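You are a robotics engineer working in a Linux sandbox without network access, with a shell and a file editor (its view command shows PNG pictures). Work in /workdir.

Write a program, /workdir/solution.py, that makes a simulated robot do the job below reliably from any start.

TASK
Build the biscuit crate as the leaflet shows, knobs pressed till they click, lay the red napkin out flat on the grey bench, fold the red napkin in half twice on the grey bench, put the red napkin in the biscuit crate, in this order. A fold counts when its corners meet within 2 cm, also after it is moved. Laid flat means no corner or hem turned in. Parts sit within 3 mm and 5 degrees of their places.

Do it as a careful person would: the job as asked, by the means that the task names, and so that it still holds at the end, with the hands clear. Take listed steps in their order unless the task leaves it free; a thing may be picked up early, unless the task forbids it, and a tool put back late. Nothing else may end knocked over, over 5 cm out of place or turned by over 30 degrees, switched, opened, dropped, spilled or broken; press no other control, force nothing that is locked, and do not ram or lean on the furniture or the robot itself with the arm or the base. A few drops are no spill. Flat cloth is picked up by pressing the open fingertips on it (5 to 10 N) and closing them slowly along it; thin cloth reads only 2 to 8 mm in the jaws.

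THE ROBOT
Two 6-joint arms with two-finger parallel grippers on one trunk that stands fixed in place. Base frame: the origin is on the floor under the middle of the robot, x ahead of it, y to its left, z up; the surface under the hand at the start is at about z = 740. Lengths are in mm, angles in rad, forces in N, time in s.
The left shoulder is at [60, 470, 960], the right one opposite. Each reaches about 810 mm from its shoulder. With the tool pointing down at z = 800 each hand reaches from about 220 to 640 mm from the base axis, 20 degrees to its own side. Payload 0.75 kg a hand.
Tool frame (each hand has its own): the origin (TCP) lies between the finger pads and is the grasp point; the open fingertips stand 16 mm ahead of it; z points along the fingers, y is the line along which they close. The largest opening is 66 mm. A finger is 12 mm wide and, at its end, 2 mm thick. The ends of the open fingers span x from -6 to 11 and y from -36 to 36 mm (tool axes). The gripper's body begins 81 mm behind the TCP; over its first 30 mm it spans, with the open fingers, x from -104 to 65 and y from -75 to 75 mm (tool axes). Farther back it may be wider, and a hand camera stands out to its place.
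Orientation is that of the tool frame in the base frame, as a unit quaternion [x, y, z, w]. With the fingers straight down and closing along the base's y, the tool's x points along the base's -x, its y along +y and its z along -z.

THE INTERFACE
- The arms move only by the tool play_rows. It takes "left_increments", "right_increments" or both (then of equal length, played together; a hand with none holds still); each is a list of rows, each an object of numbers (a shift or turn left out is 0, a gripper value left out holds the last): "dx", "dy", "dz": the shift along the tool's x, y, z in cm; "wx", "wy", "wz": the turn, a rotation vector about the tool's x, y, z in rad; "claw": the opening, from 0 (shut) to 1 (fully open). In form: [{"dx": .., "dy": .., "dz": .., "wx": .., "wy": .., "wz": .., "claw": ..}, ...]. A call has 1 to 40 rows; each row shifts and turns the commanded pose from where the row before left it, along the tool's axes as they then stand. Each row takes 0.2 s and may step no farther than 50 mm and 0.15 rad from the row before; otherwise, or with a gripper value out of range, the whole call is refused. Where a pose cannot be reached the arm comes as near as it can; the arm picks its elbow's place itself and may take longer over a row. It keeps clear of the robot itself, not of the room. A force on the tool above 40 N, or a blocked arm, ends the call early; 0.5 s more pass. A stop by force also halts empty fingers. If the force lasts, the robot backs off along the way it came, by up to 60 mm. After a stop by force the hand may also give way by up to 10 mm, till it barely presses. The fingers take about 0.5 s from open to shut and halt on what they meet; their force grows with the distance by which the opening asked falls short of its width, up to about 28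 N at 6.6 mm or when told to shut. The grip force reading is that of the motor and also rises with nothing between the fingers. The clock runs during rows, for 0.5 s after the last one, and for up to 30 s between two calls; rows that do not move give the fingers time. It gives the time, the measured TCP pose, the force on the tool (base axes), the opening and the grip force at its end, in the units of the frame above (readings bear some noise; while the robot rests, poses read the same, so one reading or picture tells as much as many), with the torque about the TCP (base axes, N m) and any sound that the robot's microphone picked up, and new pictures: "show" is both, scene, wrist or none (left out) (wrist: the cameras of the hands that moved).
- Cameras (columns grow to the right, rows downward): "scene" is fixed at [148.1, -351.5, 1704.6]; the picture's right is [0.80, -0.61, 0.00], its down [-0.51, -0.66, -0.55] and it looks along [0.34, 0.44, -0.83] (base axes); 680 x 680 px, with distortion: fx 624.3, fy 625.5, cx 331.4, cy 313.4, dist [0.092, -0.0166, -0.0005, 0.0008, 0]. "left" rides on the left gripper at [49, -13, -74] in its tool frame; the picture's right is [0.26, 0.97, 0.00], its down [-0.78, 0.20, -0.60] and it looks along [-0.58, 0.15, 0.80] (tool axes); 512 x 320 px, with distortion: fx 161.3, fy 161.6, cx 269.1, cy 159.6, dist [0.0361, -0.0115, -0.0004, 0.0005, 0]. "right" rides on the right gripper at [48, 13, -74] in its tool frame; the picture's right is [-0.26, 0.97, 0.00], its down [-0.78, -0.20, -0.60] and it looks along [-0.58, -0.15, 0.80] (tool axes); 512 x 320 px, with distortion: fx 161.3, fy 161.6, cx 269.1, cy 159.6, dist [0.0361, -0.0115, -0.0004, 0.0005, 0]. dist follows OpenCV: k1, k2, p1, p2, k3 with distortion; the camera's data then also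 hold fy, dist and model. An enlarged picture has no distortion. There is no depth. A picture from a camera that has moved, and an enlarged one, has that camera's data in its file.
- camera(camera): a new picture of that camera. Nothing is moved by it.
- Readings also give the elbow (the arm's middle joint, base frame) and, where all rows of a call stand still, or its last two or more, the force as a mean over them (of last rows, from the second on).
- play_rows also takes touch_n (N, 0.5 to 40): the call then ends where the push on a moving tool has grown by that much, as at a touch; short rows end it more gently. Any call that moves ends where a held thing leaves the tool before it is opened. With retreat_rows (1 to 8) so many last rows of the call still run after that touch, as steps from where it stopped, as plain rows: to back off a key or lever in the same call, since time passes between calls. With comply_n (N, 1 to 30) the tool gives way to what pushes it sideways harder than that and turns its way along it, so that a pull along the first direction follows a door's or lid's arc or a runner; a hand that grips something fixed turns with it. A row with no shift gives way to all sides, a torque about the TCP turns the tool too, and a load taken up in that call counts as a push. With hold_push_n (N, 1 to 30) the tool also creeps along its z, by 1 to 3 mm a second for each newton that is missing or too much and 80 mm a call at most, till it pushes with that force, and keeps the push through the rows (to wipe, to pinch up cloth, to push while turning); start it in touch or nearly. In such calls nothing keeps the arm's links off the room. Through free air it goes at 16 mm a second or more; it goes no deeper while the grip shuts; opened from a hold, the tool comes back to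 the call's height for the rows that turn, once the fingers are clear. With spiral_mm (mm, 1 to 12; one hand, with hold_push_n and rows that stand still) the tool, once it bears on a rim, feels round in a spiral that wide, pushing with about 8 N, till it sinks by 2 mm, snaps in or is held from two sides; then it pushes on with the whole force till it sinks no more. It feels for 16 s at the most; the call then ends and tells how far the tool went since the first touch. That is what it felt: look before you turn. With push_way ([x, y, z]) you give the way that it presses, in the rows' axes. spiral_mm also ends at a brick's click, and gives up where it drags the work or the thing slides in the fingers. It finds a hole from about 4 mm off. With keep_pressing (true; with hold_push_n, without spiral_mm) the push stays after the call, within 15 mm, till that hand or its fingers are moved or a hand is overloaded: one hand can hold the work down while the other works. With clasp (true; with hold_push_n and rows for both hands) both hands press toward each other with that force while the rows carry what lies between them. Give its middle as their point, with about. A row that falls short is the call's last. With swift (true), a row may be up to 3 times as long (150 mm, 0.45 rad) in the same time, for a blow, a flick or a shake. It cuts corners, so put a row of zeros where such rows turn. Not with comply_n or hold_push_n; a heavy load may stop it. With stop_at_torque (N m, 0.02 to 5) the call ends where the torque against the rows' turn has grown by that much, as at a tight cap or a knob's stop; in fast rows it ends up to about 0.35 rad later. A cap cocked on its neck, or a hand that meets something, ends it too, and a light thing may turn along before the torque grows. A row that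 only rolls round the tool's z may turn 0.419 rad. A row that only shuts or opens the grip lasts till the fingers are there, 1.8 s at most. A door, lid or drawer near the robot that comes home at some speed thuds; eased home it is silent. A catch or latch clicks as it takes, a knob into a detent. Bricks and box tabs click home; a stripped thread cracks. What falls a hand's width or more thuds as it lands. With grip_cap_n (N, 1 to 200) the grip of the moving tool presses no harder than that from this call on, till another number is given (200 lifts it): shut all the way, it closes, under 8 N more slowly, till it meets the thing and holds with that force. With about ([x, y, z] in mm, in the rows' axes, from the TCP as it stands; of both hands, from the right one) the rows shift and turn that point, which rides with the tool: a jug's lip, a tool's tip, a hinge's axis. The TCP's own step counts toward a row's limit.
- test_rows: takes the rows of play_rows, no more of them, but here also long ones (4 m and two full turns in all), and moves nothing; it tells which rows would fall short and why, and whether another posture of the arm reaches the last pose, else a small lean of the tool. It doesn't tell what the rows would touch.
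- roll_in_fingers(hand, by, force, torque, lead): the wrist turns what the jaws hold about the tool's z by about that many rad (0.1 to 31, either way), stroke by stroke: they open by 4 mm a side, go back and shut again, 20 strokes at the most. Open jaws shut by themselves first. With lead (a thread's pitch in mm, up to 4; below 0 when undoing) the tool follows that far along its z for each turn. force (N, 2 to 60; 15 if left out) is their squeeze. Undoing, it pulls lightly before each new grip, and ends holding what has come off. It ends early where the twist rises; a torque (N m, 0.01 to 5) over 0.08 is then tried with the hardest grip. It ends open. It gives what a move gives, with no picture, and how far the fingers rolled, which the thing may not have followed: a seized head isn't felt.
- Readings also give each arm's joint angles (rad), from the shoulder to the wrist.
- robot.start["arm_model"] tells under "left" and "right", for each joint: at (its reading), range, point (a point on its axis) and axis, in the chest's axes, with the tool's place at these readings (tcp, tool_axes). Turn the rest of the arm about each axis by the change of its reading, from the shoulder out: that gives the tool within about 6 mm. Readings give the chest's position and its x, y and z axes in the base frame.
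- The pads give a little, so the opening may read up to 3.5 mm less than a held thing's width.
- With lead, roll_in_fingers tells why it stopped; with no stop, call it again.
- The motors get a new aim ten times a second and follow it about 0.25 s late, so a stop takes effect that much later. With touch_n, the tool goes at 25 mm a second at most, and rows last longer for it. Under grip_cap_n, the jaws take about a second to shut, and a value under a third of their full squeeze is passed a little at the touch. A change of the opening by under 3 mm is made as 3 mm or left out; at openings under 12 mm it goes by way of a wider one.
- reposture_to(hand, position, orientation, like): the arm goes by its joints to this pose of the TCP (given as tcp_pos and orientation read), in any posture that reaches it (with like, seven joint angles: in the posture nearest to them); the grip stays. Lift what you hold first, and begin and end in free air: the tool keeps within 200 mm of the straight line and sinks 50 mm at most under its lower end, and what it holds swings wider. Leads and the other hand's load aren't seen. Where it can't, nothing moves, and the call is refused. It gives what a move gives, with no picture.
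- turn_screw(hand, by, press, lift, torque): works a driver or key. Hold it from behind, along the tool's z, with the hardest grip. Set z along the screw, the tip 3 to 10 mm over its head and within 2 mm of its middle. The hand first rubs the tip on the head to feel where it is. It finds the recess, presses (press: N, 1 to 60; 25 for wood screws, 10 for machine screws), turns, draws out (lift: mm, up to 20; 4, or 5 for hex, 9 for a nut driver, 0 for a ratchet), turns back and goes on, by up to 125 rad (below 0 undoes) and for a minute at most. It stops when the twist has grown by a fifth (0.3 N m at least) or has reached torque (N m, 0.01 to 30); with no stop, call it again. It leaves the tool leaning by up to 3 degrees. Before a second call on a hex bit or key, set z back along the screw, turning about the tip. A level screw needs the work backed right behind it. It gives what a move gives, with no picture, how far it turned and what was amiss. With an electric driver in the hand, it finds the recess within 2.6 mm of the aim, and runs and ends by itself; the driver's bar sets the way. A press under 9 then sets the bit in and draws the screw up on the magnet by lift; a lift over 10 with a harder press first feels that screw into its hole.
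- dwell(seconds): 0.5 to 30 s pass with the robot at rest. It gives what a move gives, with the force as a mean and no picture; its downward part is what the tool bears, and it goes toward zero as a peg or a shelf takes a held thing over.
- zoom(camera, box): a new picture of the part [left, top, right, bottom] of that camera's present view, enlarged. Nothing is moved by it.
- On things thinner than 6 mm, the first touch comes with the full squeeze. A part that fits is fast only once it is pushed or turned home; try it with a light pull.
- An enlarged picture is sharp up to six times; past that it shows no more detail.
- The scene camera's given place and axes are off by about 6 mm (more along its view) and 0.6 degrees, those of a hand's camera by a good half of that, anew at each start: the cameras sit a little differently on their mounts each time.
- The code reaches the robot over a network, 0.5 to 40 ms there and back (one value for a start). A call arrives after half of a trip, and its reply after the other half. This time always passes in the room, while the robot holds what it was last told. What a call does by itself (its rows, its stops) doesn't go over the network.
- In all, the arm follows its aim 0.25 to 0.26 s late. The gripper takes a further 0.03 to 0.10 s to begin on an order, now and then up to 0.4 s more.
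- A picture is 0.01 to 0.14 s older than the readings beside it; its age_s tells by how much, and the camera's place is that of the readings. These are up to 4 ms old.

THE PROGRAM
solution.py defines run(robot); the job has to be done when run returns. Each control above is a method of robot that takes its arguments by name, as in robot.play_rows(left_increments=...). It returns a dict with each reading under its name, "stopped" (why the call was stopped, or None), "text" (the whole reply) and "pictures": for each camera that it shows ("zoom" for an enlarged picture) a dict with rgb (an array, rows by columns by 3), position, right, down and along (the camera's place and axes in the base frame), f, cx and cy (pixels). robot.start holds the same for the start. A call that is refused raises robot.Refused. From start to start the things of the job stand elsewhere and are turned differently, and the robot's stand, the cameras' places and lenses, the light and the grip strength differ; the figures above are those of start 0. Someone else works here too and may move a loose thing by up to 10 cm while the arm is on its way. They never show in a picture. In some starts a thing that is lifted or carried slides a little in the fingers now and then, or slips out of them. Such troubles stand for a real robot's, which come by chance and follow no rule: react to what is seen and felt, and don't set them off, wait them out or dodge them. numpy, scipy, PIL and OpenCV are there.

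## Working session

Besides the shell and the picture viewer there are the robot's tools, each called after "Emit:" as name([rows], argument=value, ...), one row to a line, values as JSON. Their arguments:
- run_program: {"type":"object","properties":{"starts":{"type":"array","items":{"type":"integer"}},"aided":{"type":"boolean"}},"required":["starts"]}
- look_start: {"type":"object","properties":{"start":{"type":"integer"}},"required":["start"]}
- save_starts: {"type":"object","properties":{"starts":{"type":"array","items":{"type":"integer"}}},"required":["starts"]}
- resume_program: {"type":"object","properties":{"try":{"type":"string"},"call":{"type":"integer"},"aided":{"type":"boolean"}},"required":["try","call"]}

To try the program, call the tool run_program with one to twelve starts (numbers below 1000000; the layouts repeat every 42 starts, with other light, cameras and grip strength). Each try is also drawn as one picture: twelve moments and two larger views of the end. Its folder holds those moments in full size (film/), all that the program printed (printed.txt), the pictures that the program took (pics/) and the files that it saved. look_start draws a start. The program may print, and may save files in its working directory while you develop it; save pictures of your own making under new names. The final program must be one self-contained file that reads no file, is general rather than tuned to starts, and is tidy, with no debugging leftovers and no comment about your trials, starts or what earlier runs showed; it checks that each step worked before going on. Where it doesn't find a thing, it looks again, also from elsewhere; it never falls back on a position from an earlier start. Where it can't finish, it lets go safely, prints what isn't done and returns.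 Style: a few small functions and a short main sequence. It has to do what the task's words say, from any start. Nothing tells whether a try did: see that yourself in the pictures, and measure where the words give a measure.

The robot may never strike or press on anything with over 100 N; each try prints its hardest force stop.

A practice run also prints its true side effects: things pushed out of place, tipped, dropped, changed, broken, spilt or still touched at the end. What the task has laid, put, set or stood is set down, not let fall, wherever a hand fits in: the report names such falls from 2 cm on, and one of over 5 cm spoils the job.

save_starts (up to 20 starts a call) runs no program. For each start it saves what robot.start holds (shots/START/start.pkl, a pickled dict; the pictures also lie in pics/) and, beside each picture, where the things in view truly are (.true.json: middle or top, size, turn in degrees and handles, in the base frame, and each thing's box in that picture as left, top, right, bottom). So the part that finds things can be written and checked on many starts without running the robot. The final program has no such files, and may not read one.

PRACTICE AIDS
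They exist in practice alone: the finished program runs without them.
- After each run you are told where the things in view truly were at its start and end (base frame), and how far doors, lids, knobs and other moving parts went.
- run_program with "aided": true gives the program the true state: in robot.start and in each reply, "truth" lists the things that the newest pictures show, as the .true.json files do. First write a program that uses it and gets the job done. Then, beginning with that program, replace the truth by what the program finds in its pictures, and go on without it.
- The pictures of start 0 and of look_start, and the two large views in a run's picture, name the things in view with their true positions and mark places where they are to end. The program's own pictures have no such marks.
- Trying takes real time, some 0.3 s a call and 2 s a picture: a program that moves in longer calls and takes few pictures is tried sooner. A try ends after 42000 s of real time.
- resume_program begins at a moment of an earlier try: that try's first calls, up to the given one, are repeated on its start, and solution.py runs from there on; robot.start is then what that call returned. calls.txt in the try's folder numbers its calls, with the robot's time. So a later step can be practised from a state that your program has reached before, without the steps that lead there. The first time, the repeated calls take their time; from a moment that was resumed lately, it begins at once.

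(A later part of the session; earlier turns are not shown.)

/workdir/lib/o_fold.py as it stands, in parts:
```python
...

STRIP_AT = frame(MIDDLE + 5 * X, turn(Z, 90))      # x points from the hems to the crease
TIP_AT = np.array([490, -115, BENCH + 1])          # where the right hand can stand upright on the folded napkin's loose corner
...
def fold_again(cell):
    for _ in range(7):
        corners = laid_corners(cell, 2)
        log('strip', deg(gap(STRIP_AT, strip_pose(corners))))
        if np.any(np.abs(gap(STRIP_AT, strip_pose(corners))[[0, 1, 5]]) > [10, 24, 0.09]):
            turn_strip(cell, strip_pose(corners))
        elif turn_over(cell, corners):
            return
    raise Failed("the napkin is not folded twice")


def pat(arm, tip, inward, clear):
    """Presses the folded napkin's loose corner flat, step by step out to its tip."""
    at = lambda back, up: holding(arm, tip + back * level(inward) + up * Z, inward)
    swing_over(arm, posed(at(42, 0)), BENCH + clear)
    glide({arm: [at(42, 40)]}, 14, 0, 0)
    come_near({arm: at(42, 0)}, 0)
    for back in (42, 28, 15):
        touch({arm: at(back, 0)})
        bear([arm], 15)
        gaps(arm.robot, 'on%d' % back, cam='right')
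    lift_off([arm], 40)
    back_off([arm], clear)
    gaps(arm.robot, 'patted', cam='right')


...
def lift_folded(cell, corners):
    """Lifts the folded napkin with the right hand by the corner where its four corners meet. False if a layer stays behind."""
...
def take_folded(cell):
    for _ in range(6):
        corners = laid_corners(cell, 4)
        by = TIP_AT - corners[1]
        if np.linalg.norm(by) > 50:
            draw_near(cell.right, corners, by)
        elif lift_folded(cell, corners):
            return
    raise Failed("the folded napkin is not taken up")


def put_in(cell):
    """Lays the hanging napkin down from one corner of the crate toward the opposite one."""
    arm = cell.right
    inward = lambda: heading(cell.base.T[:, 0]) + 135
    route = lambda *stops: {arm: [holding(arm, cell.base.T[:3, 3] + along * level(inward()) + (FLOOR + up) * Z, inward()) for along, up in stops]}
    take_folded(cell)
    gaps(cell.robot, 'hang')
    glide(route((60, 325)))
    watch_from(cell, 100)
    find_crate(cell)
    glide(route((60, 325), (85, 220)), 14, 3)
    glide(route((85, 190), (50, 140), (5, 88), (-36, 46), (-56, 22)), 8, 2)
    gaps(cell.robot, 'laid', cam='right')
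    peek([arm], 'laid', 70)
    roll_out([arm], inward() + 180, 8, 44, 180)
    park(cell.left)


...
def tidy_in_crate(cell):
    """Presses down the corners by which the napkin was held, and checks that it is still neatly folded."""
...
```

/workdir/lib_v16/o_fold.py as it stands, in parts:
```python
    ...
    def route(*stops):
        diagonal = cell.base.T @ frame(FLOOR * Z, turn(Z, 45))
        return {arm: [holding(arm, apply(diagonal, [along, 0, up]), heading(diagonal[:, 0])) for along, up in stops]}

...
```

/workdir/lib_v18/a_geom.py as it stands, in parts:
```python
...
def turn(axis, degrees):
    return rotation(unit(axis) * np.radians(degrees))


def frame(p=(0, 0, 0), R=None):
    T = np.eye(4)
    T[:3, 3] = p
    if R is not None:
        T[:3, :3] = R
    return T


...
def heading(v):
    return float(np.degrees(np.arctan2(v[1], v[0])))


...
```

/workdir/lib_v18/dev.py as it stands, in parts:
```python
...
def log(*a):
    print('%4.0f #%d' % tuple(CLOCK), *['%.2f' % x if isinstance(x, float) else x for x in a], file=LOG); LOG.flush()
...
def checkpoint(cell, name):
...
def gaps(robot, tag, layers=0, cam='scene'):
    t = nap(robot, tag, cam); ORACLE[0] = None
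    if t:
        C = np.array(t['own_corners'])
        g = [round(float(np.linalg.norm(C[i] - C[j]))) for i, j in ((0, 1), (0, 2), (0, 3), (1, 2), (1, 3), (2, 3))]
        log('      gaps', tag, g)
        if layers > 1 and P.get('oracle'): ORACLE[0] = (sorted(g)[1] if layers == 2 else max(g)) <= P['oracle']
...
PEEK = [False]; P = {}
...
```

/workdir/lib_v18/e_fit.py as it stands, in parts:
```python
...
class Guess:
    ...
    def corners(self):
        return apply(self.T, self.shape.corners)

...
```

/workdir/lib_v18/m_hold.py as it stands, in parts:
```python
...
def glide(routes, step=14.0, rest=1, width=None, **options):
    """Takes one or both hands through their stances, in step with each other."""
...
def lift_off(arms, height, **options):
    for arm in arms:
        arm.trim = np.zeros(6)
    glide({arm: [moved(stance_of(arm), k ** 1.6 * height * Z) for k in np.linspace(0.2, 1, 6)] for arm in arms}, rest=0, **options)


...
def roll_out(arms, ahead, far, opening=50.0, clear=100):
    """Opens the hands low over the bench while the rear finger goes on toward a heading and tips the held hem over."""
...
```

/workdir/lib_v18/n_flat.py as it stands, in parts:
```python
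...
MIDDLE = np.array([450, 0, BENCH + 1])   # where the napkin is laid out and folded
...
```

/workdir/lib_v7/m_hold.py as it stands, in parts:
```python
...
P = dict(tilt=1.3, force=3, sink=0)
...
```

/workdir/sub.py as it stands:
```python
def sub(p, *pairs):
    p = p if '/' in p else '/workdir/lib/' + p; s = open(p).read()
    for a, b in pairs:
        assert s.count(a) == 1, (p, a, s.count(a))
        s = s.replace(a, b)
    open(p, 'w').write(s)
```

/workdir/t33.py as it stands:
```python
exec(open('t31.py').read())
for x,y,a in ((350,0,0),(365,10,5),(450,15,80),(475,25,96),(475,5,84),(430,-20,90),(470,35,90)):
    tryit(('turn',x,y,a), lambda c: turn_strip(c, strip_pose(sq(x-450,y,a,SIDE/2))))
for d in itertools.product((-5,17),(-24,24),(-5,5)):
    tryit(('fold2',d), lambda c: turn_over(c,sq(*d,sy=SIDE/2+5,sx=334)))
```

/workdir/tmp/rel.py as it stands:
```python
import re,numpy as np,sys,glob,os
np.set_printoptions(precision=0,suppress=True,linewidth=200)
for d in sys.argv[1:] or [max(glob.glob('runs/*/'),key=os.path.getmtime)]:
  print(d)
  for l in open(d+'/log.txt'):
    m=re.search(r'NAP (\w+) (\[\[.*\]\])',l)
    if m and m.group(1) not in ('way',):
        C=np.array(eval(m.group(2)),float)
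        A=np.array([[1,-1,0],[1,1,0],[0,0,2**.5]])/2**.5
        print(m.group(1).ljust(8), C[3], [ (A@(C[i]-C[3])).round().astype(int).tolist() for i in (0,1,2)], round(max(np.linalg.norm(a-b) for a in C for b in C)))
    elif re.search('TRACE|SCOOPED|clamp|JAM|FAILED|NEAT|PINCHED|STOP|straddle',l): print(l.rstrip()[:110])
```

```bash
cd /workdir; sed -n 145,300p lib/g_arm.py; python3 t33.py 2>&1 | tail -22
```

```text
        noise = eye.doubt + np.diag(np.repeat([0.3, 0.001], 3)) ** 2
        self.sightings.append((q, eye.T, np.linalg.cholesky(np.linalg.inv(noise)).T))
        usual = np.r_[np.radians([1, 0.7, 0.7, 3, 3, 3]), 5, 5, 3, 4, 4, 4, np.radians([0.35] * 3)]
        misses = lambda x: np.concatenate([x] + [w @ gap(self.eye(q, x * usual), T) for q, T, w in self.sightings])
        self.errors = least_squares(misses, self.errors / usual, loss="soft_l1", f_scale=3).x * usual

    # moving

    def aim_for(self, q, lead=True):
        """What to tell the motors for these readings."""
        if lead:
            moves = np.abs(q - self.at) > 0.0015
            self.way, self.at = np.where(moves, np.sign(q - self.at), self.way), np.where(moves, q, self.at)
        self.q = q
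        return self.told(q - np.where(self.way > 0, *lags(q)) + self.trim)

    def aims(self, path, lead):
        postures = self.postures(path, self.q, SLACK)
        if postures is None:
            raise Failed(f"the {self.side} arm cannot reach {path[-1][:3, 3].round()}")
        return [self.aim] + [self.aim_for(q, lead) for q in postures]

    def took(self, reply, path, aims):
        """Notes a reply. After a stop the aim is about where the tool is."""
        self.read(reply)
        self.goal, self.aim = path[-1], aims[-1]
        if self.stopped:
            self.goal, self.q, self.aim, self.trim = self.pose, self.joints, self.told(self.joints - lags(self.joints).mean(0)), np.zeros(6)
        self.at = np.where(np.abs(self.joints - self.at) > 0.009, self.joints, self.at)

    def play(self, path, width=None, lead=True, **options):
        return play({self: path}, width, lead, **options)

    def move(self, *stops, step=25.0, rest=0, **options):
        path = line(self.goal, *stops, step=step)
        return self.play(path + path[-1:] * rest, **options)

    def grip(self, width, rows=3, **options):
        self.play([self.goal] * rows, width, **options)

    def settle(self):
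        """Reads the arm anew, and from now on allows for what its joints have fallen short by."""
        self.read(self.robot.dwell(seconds=0.5))
        self.trim += 0.5 * np.clip(self.q - self.joints, -0.008, 0.008)

    def relax(self, rows=2):
        """Stops pushing on whatever the tool touches."""
        self.play(line(self.goal, self.pose, step=6) + [self.pose] * rows, lead=False)

    def leaning(self, force):
        """The aim at which the tool, which rests on something, pushes on it with this force."""
        slopes = np.array([gap(links(self.q)[2], links(self.q + 1e-4 * d)[2])[:3] / 1e-4 for d in np.eye(6)])
        self.trim = slopes @ force / STIFFNESS
        return self.aim_for(self.q, False)

    def lean_on(self, force):
        aims = [self.aim] + line(self.aim, self.leaning(force), step=2.5)
        return send({self: [self.goal]}, {self: aims + aims[-1:]})

    def rise(self, height, step=25.0):
        """Goes straight up as far as the arm can, and the rest of the way by raising its upper arm."""
        path = [self.goal] + line(self.goal, shifted(self.goal, max(height - self.goal[2, 3], 0) * Z), step=step)
        while len(path) > 1 and self.postures(path, self.q, SLACK) is None:
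            path.pop()
        q = (self.postures(path, self.q, SLACK) or [self.q])[-1]
        while path[-1][2, 3] < height - 3 and q[1] > LIMITS[1, 0]:
            q = q - [0, step / 600, 0, 0, 0, 0]
            path.append(self.forward(q, self.errors))
        self.play(path[1:] or path)

    def off_wall(self, T, q):
        """A pose next to T with room for the hand to turn, and its posture; None if T has that room."""
        short = max(T[1, 3], (T[:3, 3] - HAND * T[:3, 2])[1]) + 135 - self.wall
        postures = self.postures(line(T, shifted(T, -short * Y)), q) if short > 0 else None
        return postures and (shifted(T, -short * Y), postures[-1])

    def swing(self, T, q=None):
        """Goes to T by the joints, through free air."""
        q = self.posture(T) if q is None else q
        if q is None:
            raise Failed(f"the {self.side} arm cannot reach {T[:3, 3].round()}")
        leaving, coming = self.off_wall(self.goal, self.q), self.off_wall(T, q)
        if leaving:
            self.move(leaving[0])
        self.reposture(*(coming or (T, q)))
        if coming:
            self.move(T)

    def raised(self, q):
        """The present posture and another, with the upper arm raised so far that no part of the hand dips on the way between them."""
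        ends = np.array([self.q, q])
        tips = np.array([apply(self.told(end), TIP * Z)[2] for end in ends])
        floor = min(*tips, BENCH + 165) - 18
        for _ in range(10):
            lowest = min(apply(self.told(between), np.vstack([HAND_CORNERS, TIP * Z]))[:, 2].min() for between in np.linspace(*ends, 9))
            higher = ends - np.outer(tips < floor + 90, [0, 0.025, 0, 0, 0, 0])
            if lowest > floor or any(self.posture(self.forward(end, self.errors), end, SLACK) is None for end in higher):
                break
            ends = higher
        return ends

    def reposture(self, T, q):
        """One move by the joints. Where the robot finds no way at once, the wrist is turned high over the bench."""
        first, last = self.raised(q)
        if (first - self.q).any() or (last - q).any(): log('   raised', self.side, 100 * (self.q - first)[1], 100 * (q - last)[1]) #D
        high = lambda posture: np.r_[0.6 * self.signs[0], -0.1, 1.9, posture[3:]]
        self.by_rows(first)
        if not (self.by_joints(last) or self.by_joints(high(first)) and self.by_rows(high(last)) and self.by_joints(last)):
            raise Failed(f"the {self.side} arm finds no way to {T[:3, 3].round()}")
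        if not self.stopped:
            self.by_rows(q)

    def by_rows(self, q):
        count = int(np.ceil(np.abs(q - self.q) @ [20, 20, 15, 6, 9, 4]))
        return not count or self.play([self.forward(between, self.errors) for between in np.linspace(self.q, q, count + 1)[1:]])

    def by_joints(self, q):
        before, self.trim = (self.q, self.at, self.way), np.zeros(6)
        T, aim = self.forward(q, self.errors), self.aim_for(q)
        try:
            self.took(self.robot.reposture_to(
                hand=self.side, position=aim[:3, 3].tolist(), orientation=Rotation.from_matrix(aim[:3, :3]).as_quat().tolist(),
                like=np.insert(q * self.signs, 2, 0).tolist()), [T], [aim])
        except self.robot.Refused as reason:
            log('   REFUSED swing', self.side, self.joints, q, str(reason)[:90])
            self.q, self.at, self.way = before
            return False
        return True


def play(paths, width=None, lead=True, **options):
    """Plays a path for one arm, or equally long ones for both. True if it ran to its end."""
    return send(paths, {arm: arm.aims(path, lead) for arm, path in paths.items()}, width, **options)


def send(paths, aims, width=None, jaws=None, **options):
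    count = len(next(iter(aims.values()))) - 1
    rows = {arm: [] for arm in paths}
    for i, opening in enumerate(np.broadcast_to(width, count)):
        steps = {arm: gap(poses[i], poses[i + 1]) for arm, poses in aims.items()}
        parts = int(max(max(np.linalg.norm(d[:3]) / 48, np.linalg.norm(d[3:]) / 0.145) for d in steps.values())) + 1
        for (arm, d), k in itertools.product(steps.items(), range(parts)):
            axes = nudged(aims[arm][i], d * k / parts)[:3, :3]
            row = dict(zip(("dx", "dy", "dz", "wx", "wy", "wz"), (np.r_[d[:3] @ axes / 10, d[3:] @ axes] / parts).round(7).tolist()))
            rows[arm].append(row if opening is None or jaws is not None and arm not in jaws else dict(row, claw=float(opening) / OPENING))
    first = next(iter(paths))
    for i in range(0, len(rows[first]), 40):
        reply = first.robot.play_rows(**{arm.side + "_increments": rows[arm][i:i + 40] for arm in paths}, **options)
        if stop_in(reply):
            break
    for arm, path in paths.items():
        arm.took(reply, path, aims[arm])
    return not stop_in(reply)
OK ('turn', 350, 0, 0) 24 None
OK ('turn', 365, 10, 5) 23 None
OK ('turn', 450, 15, 80) 17 None
OK ('turn', 475, 25, 96) 18 None
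OK ('turn', 475, 5, 84) 17 None
OK ('turn', 430, -20, 90) 17 None
OK ('turn', 470, 35, 90) 18 None
OK ('fold2', (-5, -24, -5)) 36 True
OK ('fold2', (-5, -24, 5)) 36 True
OK ('fold2', (-5, 24, -5)) 36 True
FAIL ('fold2', (-5, 24, 5)) Failed('the right arm cannot reach [618. -11. 770.]')
OK ('fold2', (17, -24, -5)) 36 True
OK ('fold2', (17, -24, 5)) 36 True
OK ('fold2', (17, 24, -5)) 36 True
FAIL ('fold2', (17, 24, 5)) Failed('the right arm cannot reach [642. -10. 776.]')
```

```bash
cd /workdir; cat > tmp/e.py <<'EOF'
from sub import sub
sub('lib/o_fold.py',
("STRIP_AT = frame(MIDDLE + 5 * X, turn(Z, 90))      # x", "STRIP_AT = frame(MIDDLE + [5, -8, 0], turn(Z, 90))     # x"),
("> [10, 24, 0.09])", "> [10, 20, 0.09])"),
("""        gaps(arm.robot, 'on%d' % back, cam='right')
    lift_off([arm], 40)
""", """        gaps(arm.robot, 'on%d' % back, cam='right')
        lift_off([arm], 5)
    lift_off([arm], 40)
"""),
("""    glide(route((85, 190), (50, 140), (5, 88), (-36, 46), (-56, 22)), 8, 2)
""","""    glide(route((85, 190), (50, 140), (5, 88), *P.get('lay', ((-36, 46), (-56, 22)))), 8, 2)
"""),
("roll_out([arm], inward() + 180, 8, 44, 180)","roll_out([arm], inward() + 180, *P.get('roll', (8, 44)), 180)"),
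("""        elif lift_folded(cell, corners):
            return
""","""        elif P.pop('pat', 0): #D
            pat(cell.right, corners[1] + 2 * Z, heading(corners[3] - corners[1]), 115) #D
        elif lift_folded(cell, corners):
            return
"""),
)
EOF
python3 tmp/e.py; sed -i 's/itertools.product((-5,17),(-24,24),(-5,5))/itertools.product((-5,17),(-28,12),(-5,5))/' t33.py; python3 t33.py 2>&1 | tail -15
cat > exp/d_f3.py <<'EOF'
PEEK[0] = True
fold_again(cell); checkpoint(cell, 'twice'); put_in(cell); checkpoint(cell, 'in'); tidy_in_crate(cell); log('STOWED')
EOF
echo '[{"from":"135_start13/once758.pkl","call":777,"do":"d_f3.py","oracle":70,"pat":1,"lay":[[-32,52],[-46,38]],"roll":[0,56]}]' > tmp/params.json; ./mk.sh exp/w3.py
```

```text
OK ('turn', 350, 0, 0) 24 None
OK ('turn', 365, 10, 5) 23 None
OK ('turn', 450, 15, 80) 17 None
OK ('turn', 475, 25, 96) 18 None
OK ('turn', 475, 5, 84) 17 None
OK ('turn', 430, -20, 90) 17 None
OK ('turn', 470, 35, 90) 18 None
OK ('fold2', (-5, -28, -5)) 36 True
OK ('fold2', (-5, -28, 5)) 36 True
OK ('fold2', (-5, 12, -5)) 36 True
OK ('fold2', (-5, 12, 5)) 36 True
OK ('fold2', (17, -28, -5)) 36 True
OK ('fold2', (17, -28, 5)) 36 True
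OK ('fold2', (17, 12, -5)) 36 True
FAIL ('fold2', (17, 12, 5)) Failed('the right arm cannot reach [642. -22. 776.]')
```

Emit:
resume_program(try="135_start13", call=777, aided=true)

```text
start 13: the program ran to its end; ended at 1225 s after 134 calls; force stops 1, the hardest at 49 N; side effects: none; picture: runs/148_start13/film.png
truly, at the start (base frame, mm): crate base middle [464.0, 87.0, 779.0], turned -101.0 degrees; green fir side middle [499.0, 437.0, 773.0], turned 0.0 degrees; red star side middle [499.0, 402.0, 773.0], turned 0.0 degrees; cream arched side middle [499.0, 367.0, 784.0], turned 0.0 degrees; green fir side middle [500.0, 332.0, 773.0], turned 0.0 degrees; handle rail middle [499.0, 518.0, 781.0], turned 0.0 degrees; handle rail middle [499.0, 475.0, 781.0], turned 0.0 degrees; red corner knob middle [296.0, 506.0, 751.0], turned -63.0 degrees; red corner knob middle [282.0, 429.0, 751.0], turned -5.0 degrees; red corner knob middle [377.0, 285.0, 751.0], turned -68.0 degrees; red corner knob middle [286.0, 331.0, 751.0], turned 159.0 degrees; red napkin middle [483.0, -229.0, 757.0], its own corners [[441.0, -255.0, 740.0], [388.0, -229.0, 757.0], [434.0, -199.0, 771.0], [572.0, -304.0, 741.0]], 25% lying open; grey bench top [645.0, 30.0, 740.0], turned 90.0 degrees; biscuit crate top [464.0, 87.0, 749.0], turned -101.0 degrees; crate parts board middle [474.0, 422.0, 750.0], turned -90.0 degrees
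truly, at the end (base frame, mm): crate base middle [370.0, -406.0, 779.0], turned -93.0 degrees; green fir side middle [364.0, -521.0, 775.0], turned 177.0 degrees; red star side middle [255.0, -401.0, 775.0], turned -93.0 degrees; cream arched side middle [485.0, -410.0, 786.0], turned 87.0 degrees; green fir side middle [375.0, -291.0, 775.0], turned -3.0 degrees; handle rail middle [364.0, -521.0, 821.0], turned 177.0 degrees; handle rail middle [375.0, -291.0, 822.0], turned -3.0 degrees; red corner knob middle [249.0, -515.0, 823.0], turned 47.0 degrees; red corner knob middle [490.0, -296.0, 823.0], turned 63.0 degrees; red corner knob middle [479.0, -526.0, 823.0], turned -50.0 degrees; red corner knob middle [260.0, -286.0, 823.0], turned 121.0 degrees; red napkin middle [356.0, -399.0, 757.0], its own corners [[434.0, -469.0, 759.0], [429.0, -460.0, 751.0], [435.0, -475.0, 751.0], [423.0, -455.0, 753.0]], 26% lying open; grey bench top [645.0, 30.0, 740.0], turned 90.0 degrees; biscuit crate top [370.0, -406.0, 749.0], turned -93.0 degrees; crate parts board middle [474.0, 422.0, 750.0], turned -90.0 degrees
```

```bash
cd /workdir; python3 tmp/rel.py; ls $(ls -td runs/*/ | head -1)
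```

```text
runs/148_start13/
laid2    [277. -82. 745.] [[-2, -4, -4], [255, 214, -4], [257, 216, -1]] 339
1037 #782 NEAT 2 [ 3.6  4.6 11.8 13.8] squares 33 regular 33 [4.  4.8 4.8 4.8 6.2 6.4]
1058 #794   straddle [0.7 0.8 0.1 1.6] [ 1.6  0.8 -0.1  1.5]
1062 #795    STOP play_rows stopped in row 15 (right hand): the force on the tool passed its limit at 49 N (th
1063 #798   clamp [(4.3, 16.6), (5.0, 18.6)]
1065 #799   SCOOPED 48 [4.3, 5.0] [5.0, 4.0] [8.7, 5.5]
scooped  [276. -67. 771.] [[9, -2, -13], [253, 195, -30], [255, 194, -27]] 321
apex     [497. -90. 790.] [[8, -1, -10], [81, 54, -49], [81, 53, -46]] 109
down     [527. -90. 751.] [[8, 0, -7], [62, 35, -10], [62, 33, -7]] 71
out      [ 596. -109.  745.] [[-5, -4, 10], [0, -1, -4], [1, -4, -1]] 15
laid4    [ 596. -109.  745.] [[-5, -4, 10], [0, -1, -4], [1, -4, -1]] 15
1082 #817 NEAT 4 [ 4.7  7.7  8.1 14.1] squares 18 regular 17 [ 2.1  2.4  3.8  4.3  8.7 20.7]
laid4    [ 475. -152.  745.] [[-6, -4, 10], [-1, -1, -4], [0, -3, -1]] 15
1102 #828 NEAT 4 [ 5.9  8.3  8.9 13.3] squares 17 regular 16 [ 2.   2.2  2.3  4.   4.5 10.1]
on42     [ 477. -149.  745.] [[-4, -2, 6], [0, -1, -4], [1, -3, -3]] 11
on28     [ 476. -151.  743.] [[-3, -3, 0], [0, -1, -3], [0, -3, -2]] 4
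on15     [ 476. -152.  741.] [[-3, -3, 0], [-1, -1, -1], [-1, -2, 0]] 4
patted   [ 474. -153.  743.] [[-4, -4, 7], [0, -1, -2], [0, -3, -1]] 10
laid4    [ 474. -153.  743.] [[-4, -4, 7], [0, -1, -2], [0, -3, -1]] 10
1132 #850 NEAT 4 [ 5.3  8.   8.2 13. ] squares 18 regular 17 [ 2.1  2.4  4.1  4.6  6.6 18.6]
1149 #859   straddle [ 0.5  1.4 -0.1  2. ]
1153 #860    STOP play_rows stopped in row 15 (right hand): the held thing left the tool; the commanded pose i
1154 #863   clamp [(3.3, 20.5)]
1156 #864    STOP play_rows stopped in row 5 (right hand): the held thing left the tool; the commanded pose is
1157 #865   SCOOPED 50 [3.3] [3.0] [19.3]
scooped  [ 454. -110.  773.] [[2, 2, 21], [-3, -3, -8], [1, -6, 10]] 30
peeled   [449. -97. 804.] [[-1, 4, 20], [-1, -4, -8], [0, -4, 10]] 29
hang     [ 404.   -8. 1063.] [[0, -7, 20], [-1, 1, -9], [1, -9, 7]] 30
laid     [ 399. -436.  796.] [[-3, 3, 21], [1, -4, -8], [1, -4, 11]] 30
in       [ 419. -454.  753.] [[15, -2, 14], [8, 1, -2], [23, -6, -2]] 23
1193 #887 NEAT 4 [13.9 28.8 34.7 37.9] squares 17 regular 16 [2.1 2.1 2.9 3.3 3.4 9.5]
on42     [ 421. -454.  751.] [[16, -1, 13], [7, 1, -1], [23, -6, 3]] 24
on28     [ 422. -455.  751.] [[18, -1, 1], [7, 0, -1], [23, -7, -1]] 24
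on15     [ 423. -455.  751.] [[18, -1, 0], [8, 1, -1], [23, -6, -1]] 24
patted   [ 423. -455.  753.] [[18, -2, 6], [8, 1, -2], [23, -6, -2]] 23
stroked  [ 423. -455.  753.] [[18, -2, 6], [8, 1, -2], [23, -6, -2]] 23
1225 #911 NEAT 4 [17.5 31.5 31.9 36.5] squares 18 regular 17 [1.8 2.2 2.3 3.1 8.2 9. ]
calls.txt
film
film.png
in882.pkl
log.txt
p0796_gl.jpg
p0797_gr.jpg
p0800_upl.jpg
p0801_upr.jpg
p0809_downl.jpg
p0810_downr.jpg
p0862_gr.jpg
p0866_upr.jpg
p0879_laidr.jpg
pics
printed.txt
solution.py
twice813.pkl
v0781_look.jpg
v0781_look.pkl
v0786_look.jpg
v0786_look.pkl
v0787_look.jpg
v0787_look.pkl
v0805_look.jpg
v0805_look.pkl
v0806_look.jpg
v0806_look.pkl
v0816_look.jpg
v0816_look.pkl
v0827_look.jpg
v0827_look.pkl
v0849_look.jpg
v0849_look.pkl
v0853_look.jpg
v0853_look.pkl
v0869_look.jpg
v0869_look.pkl
v0886_look.jpg
v0886_look.pkl
v0910_look.jpg
v0910_look.pkl
```

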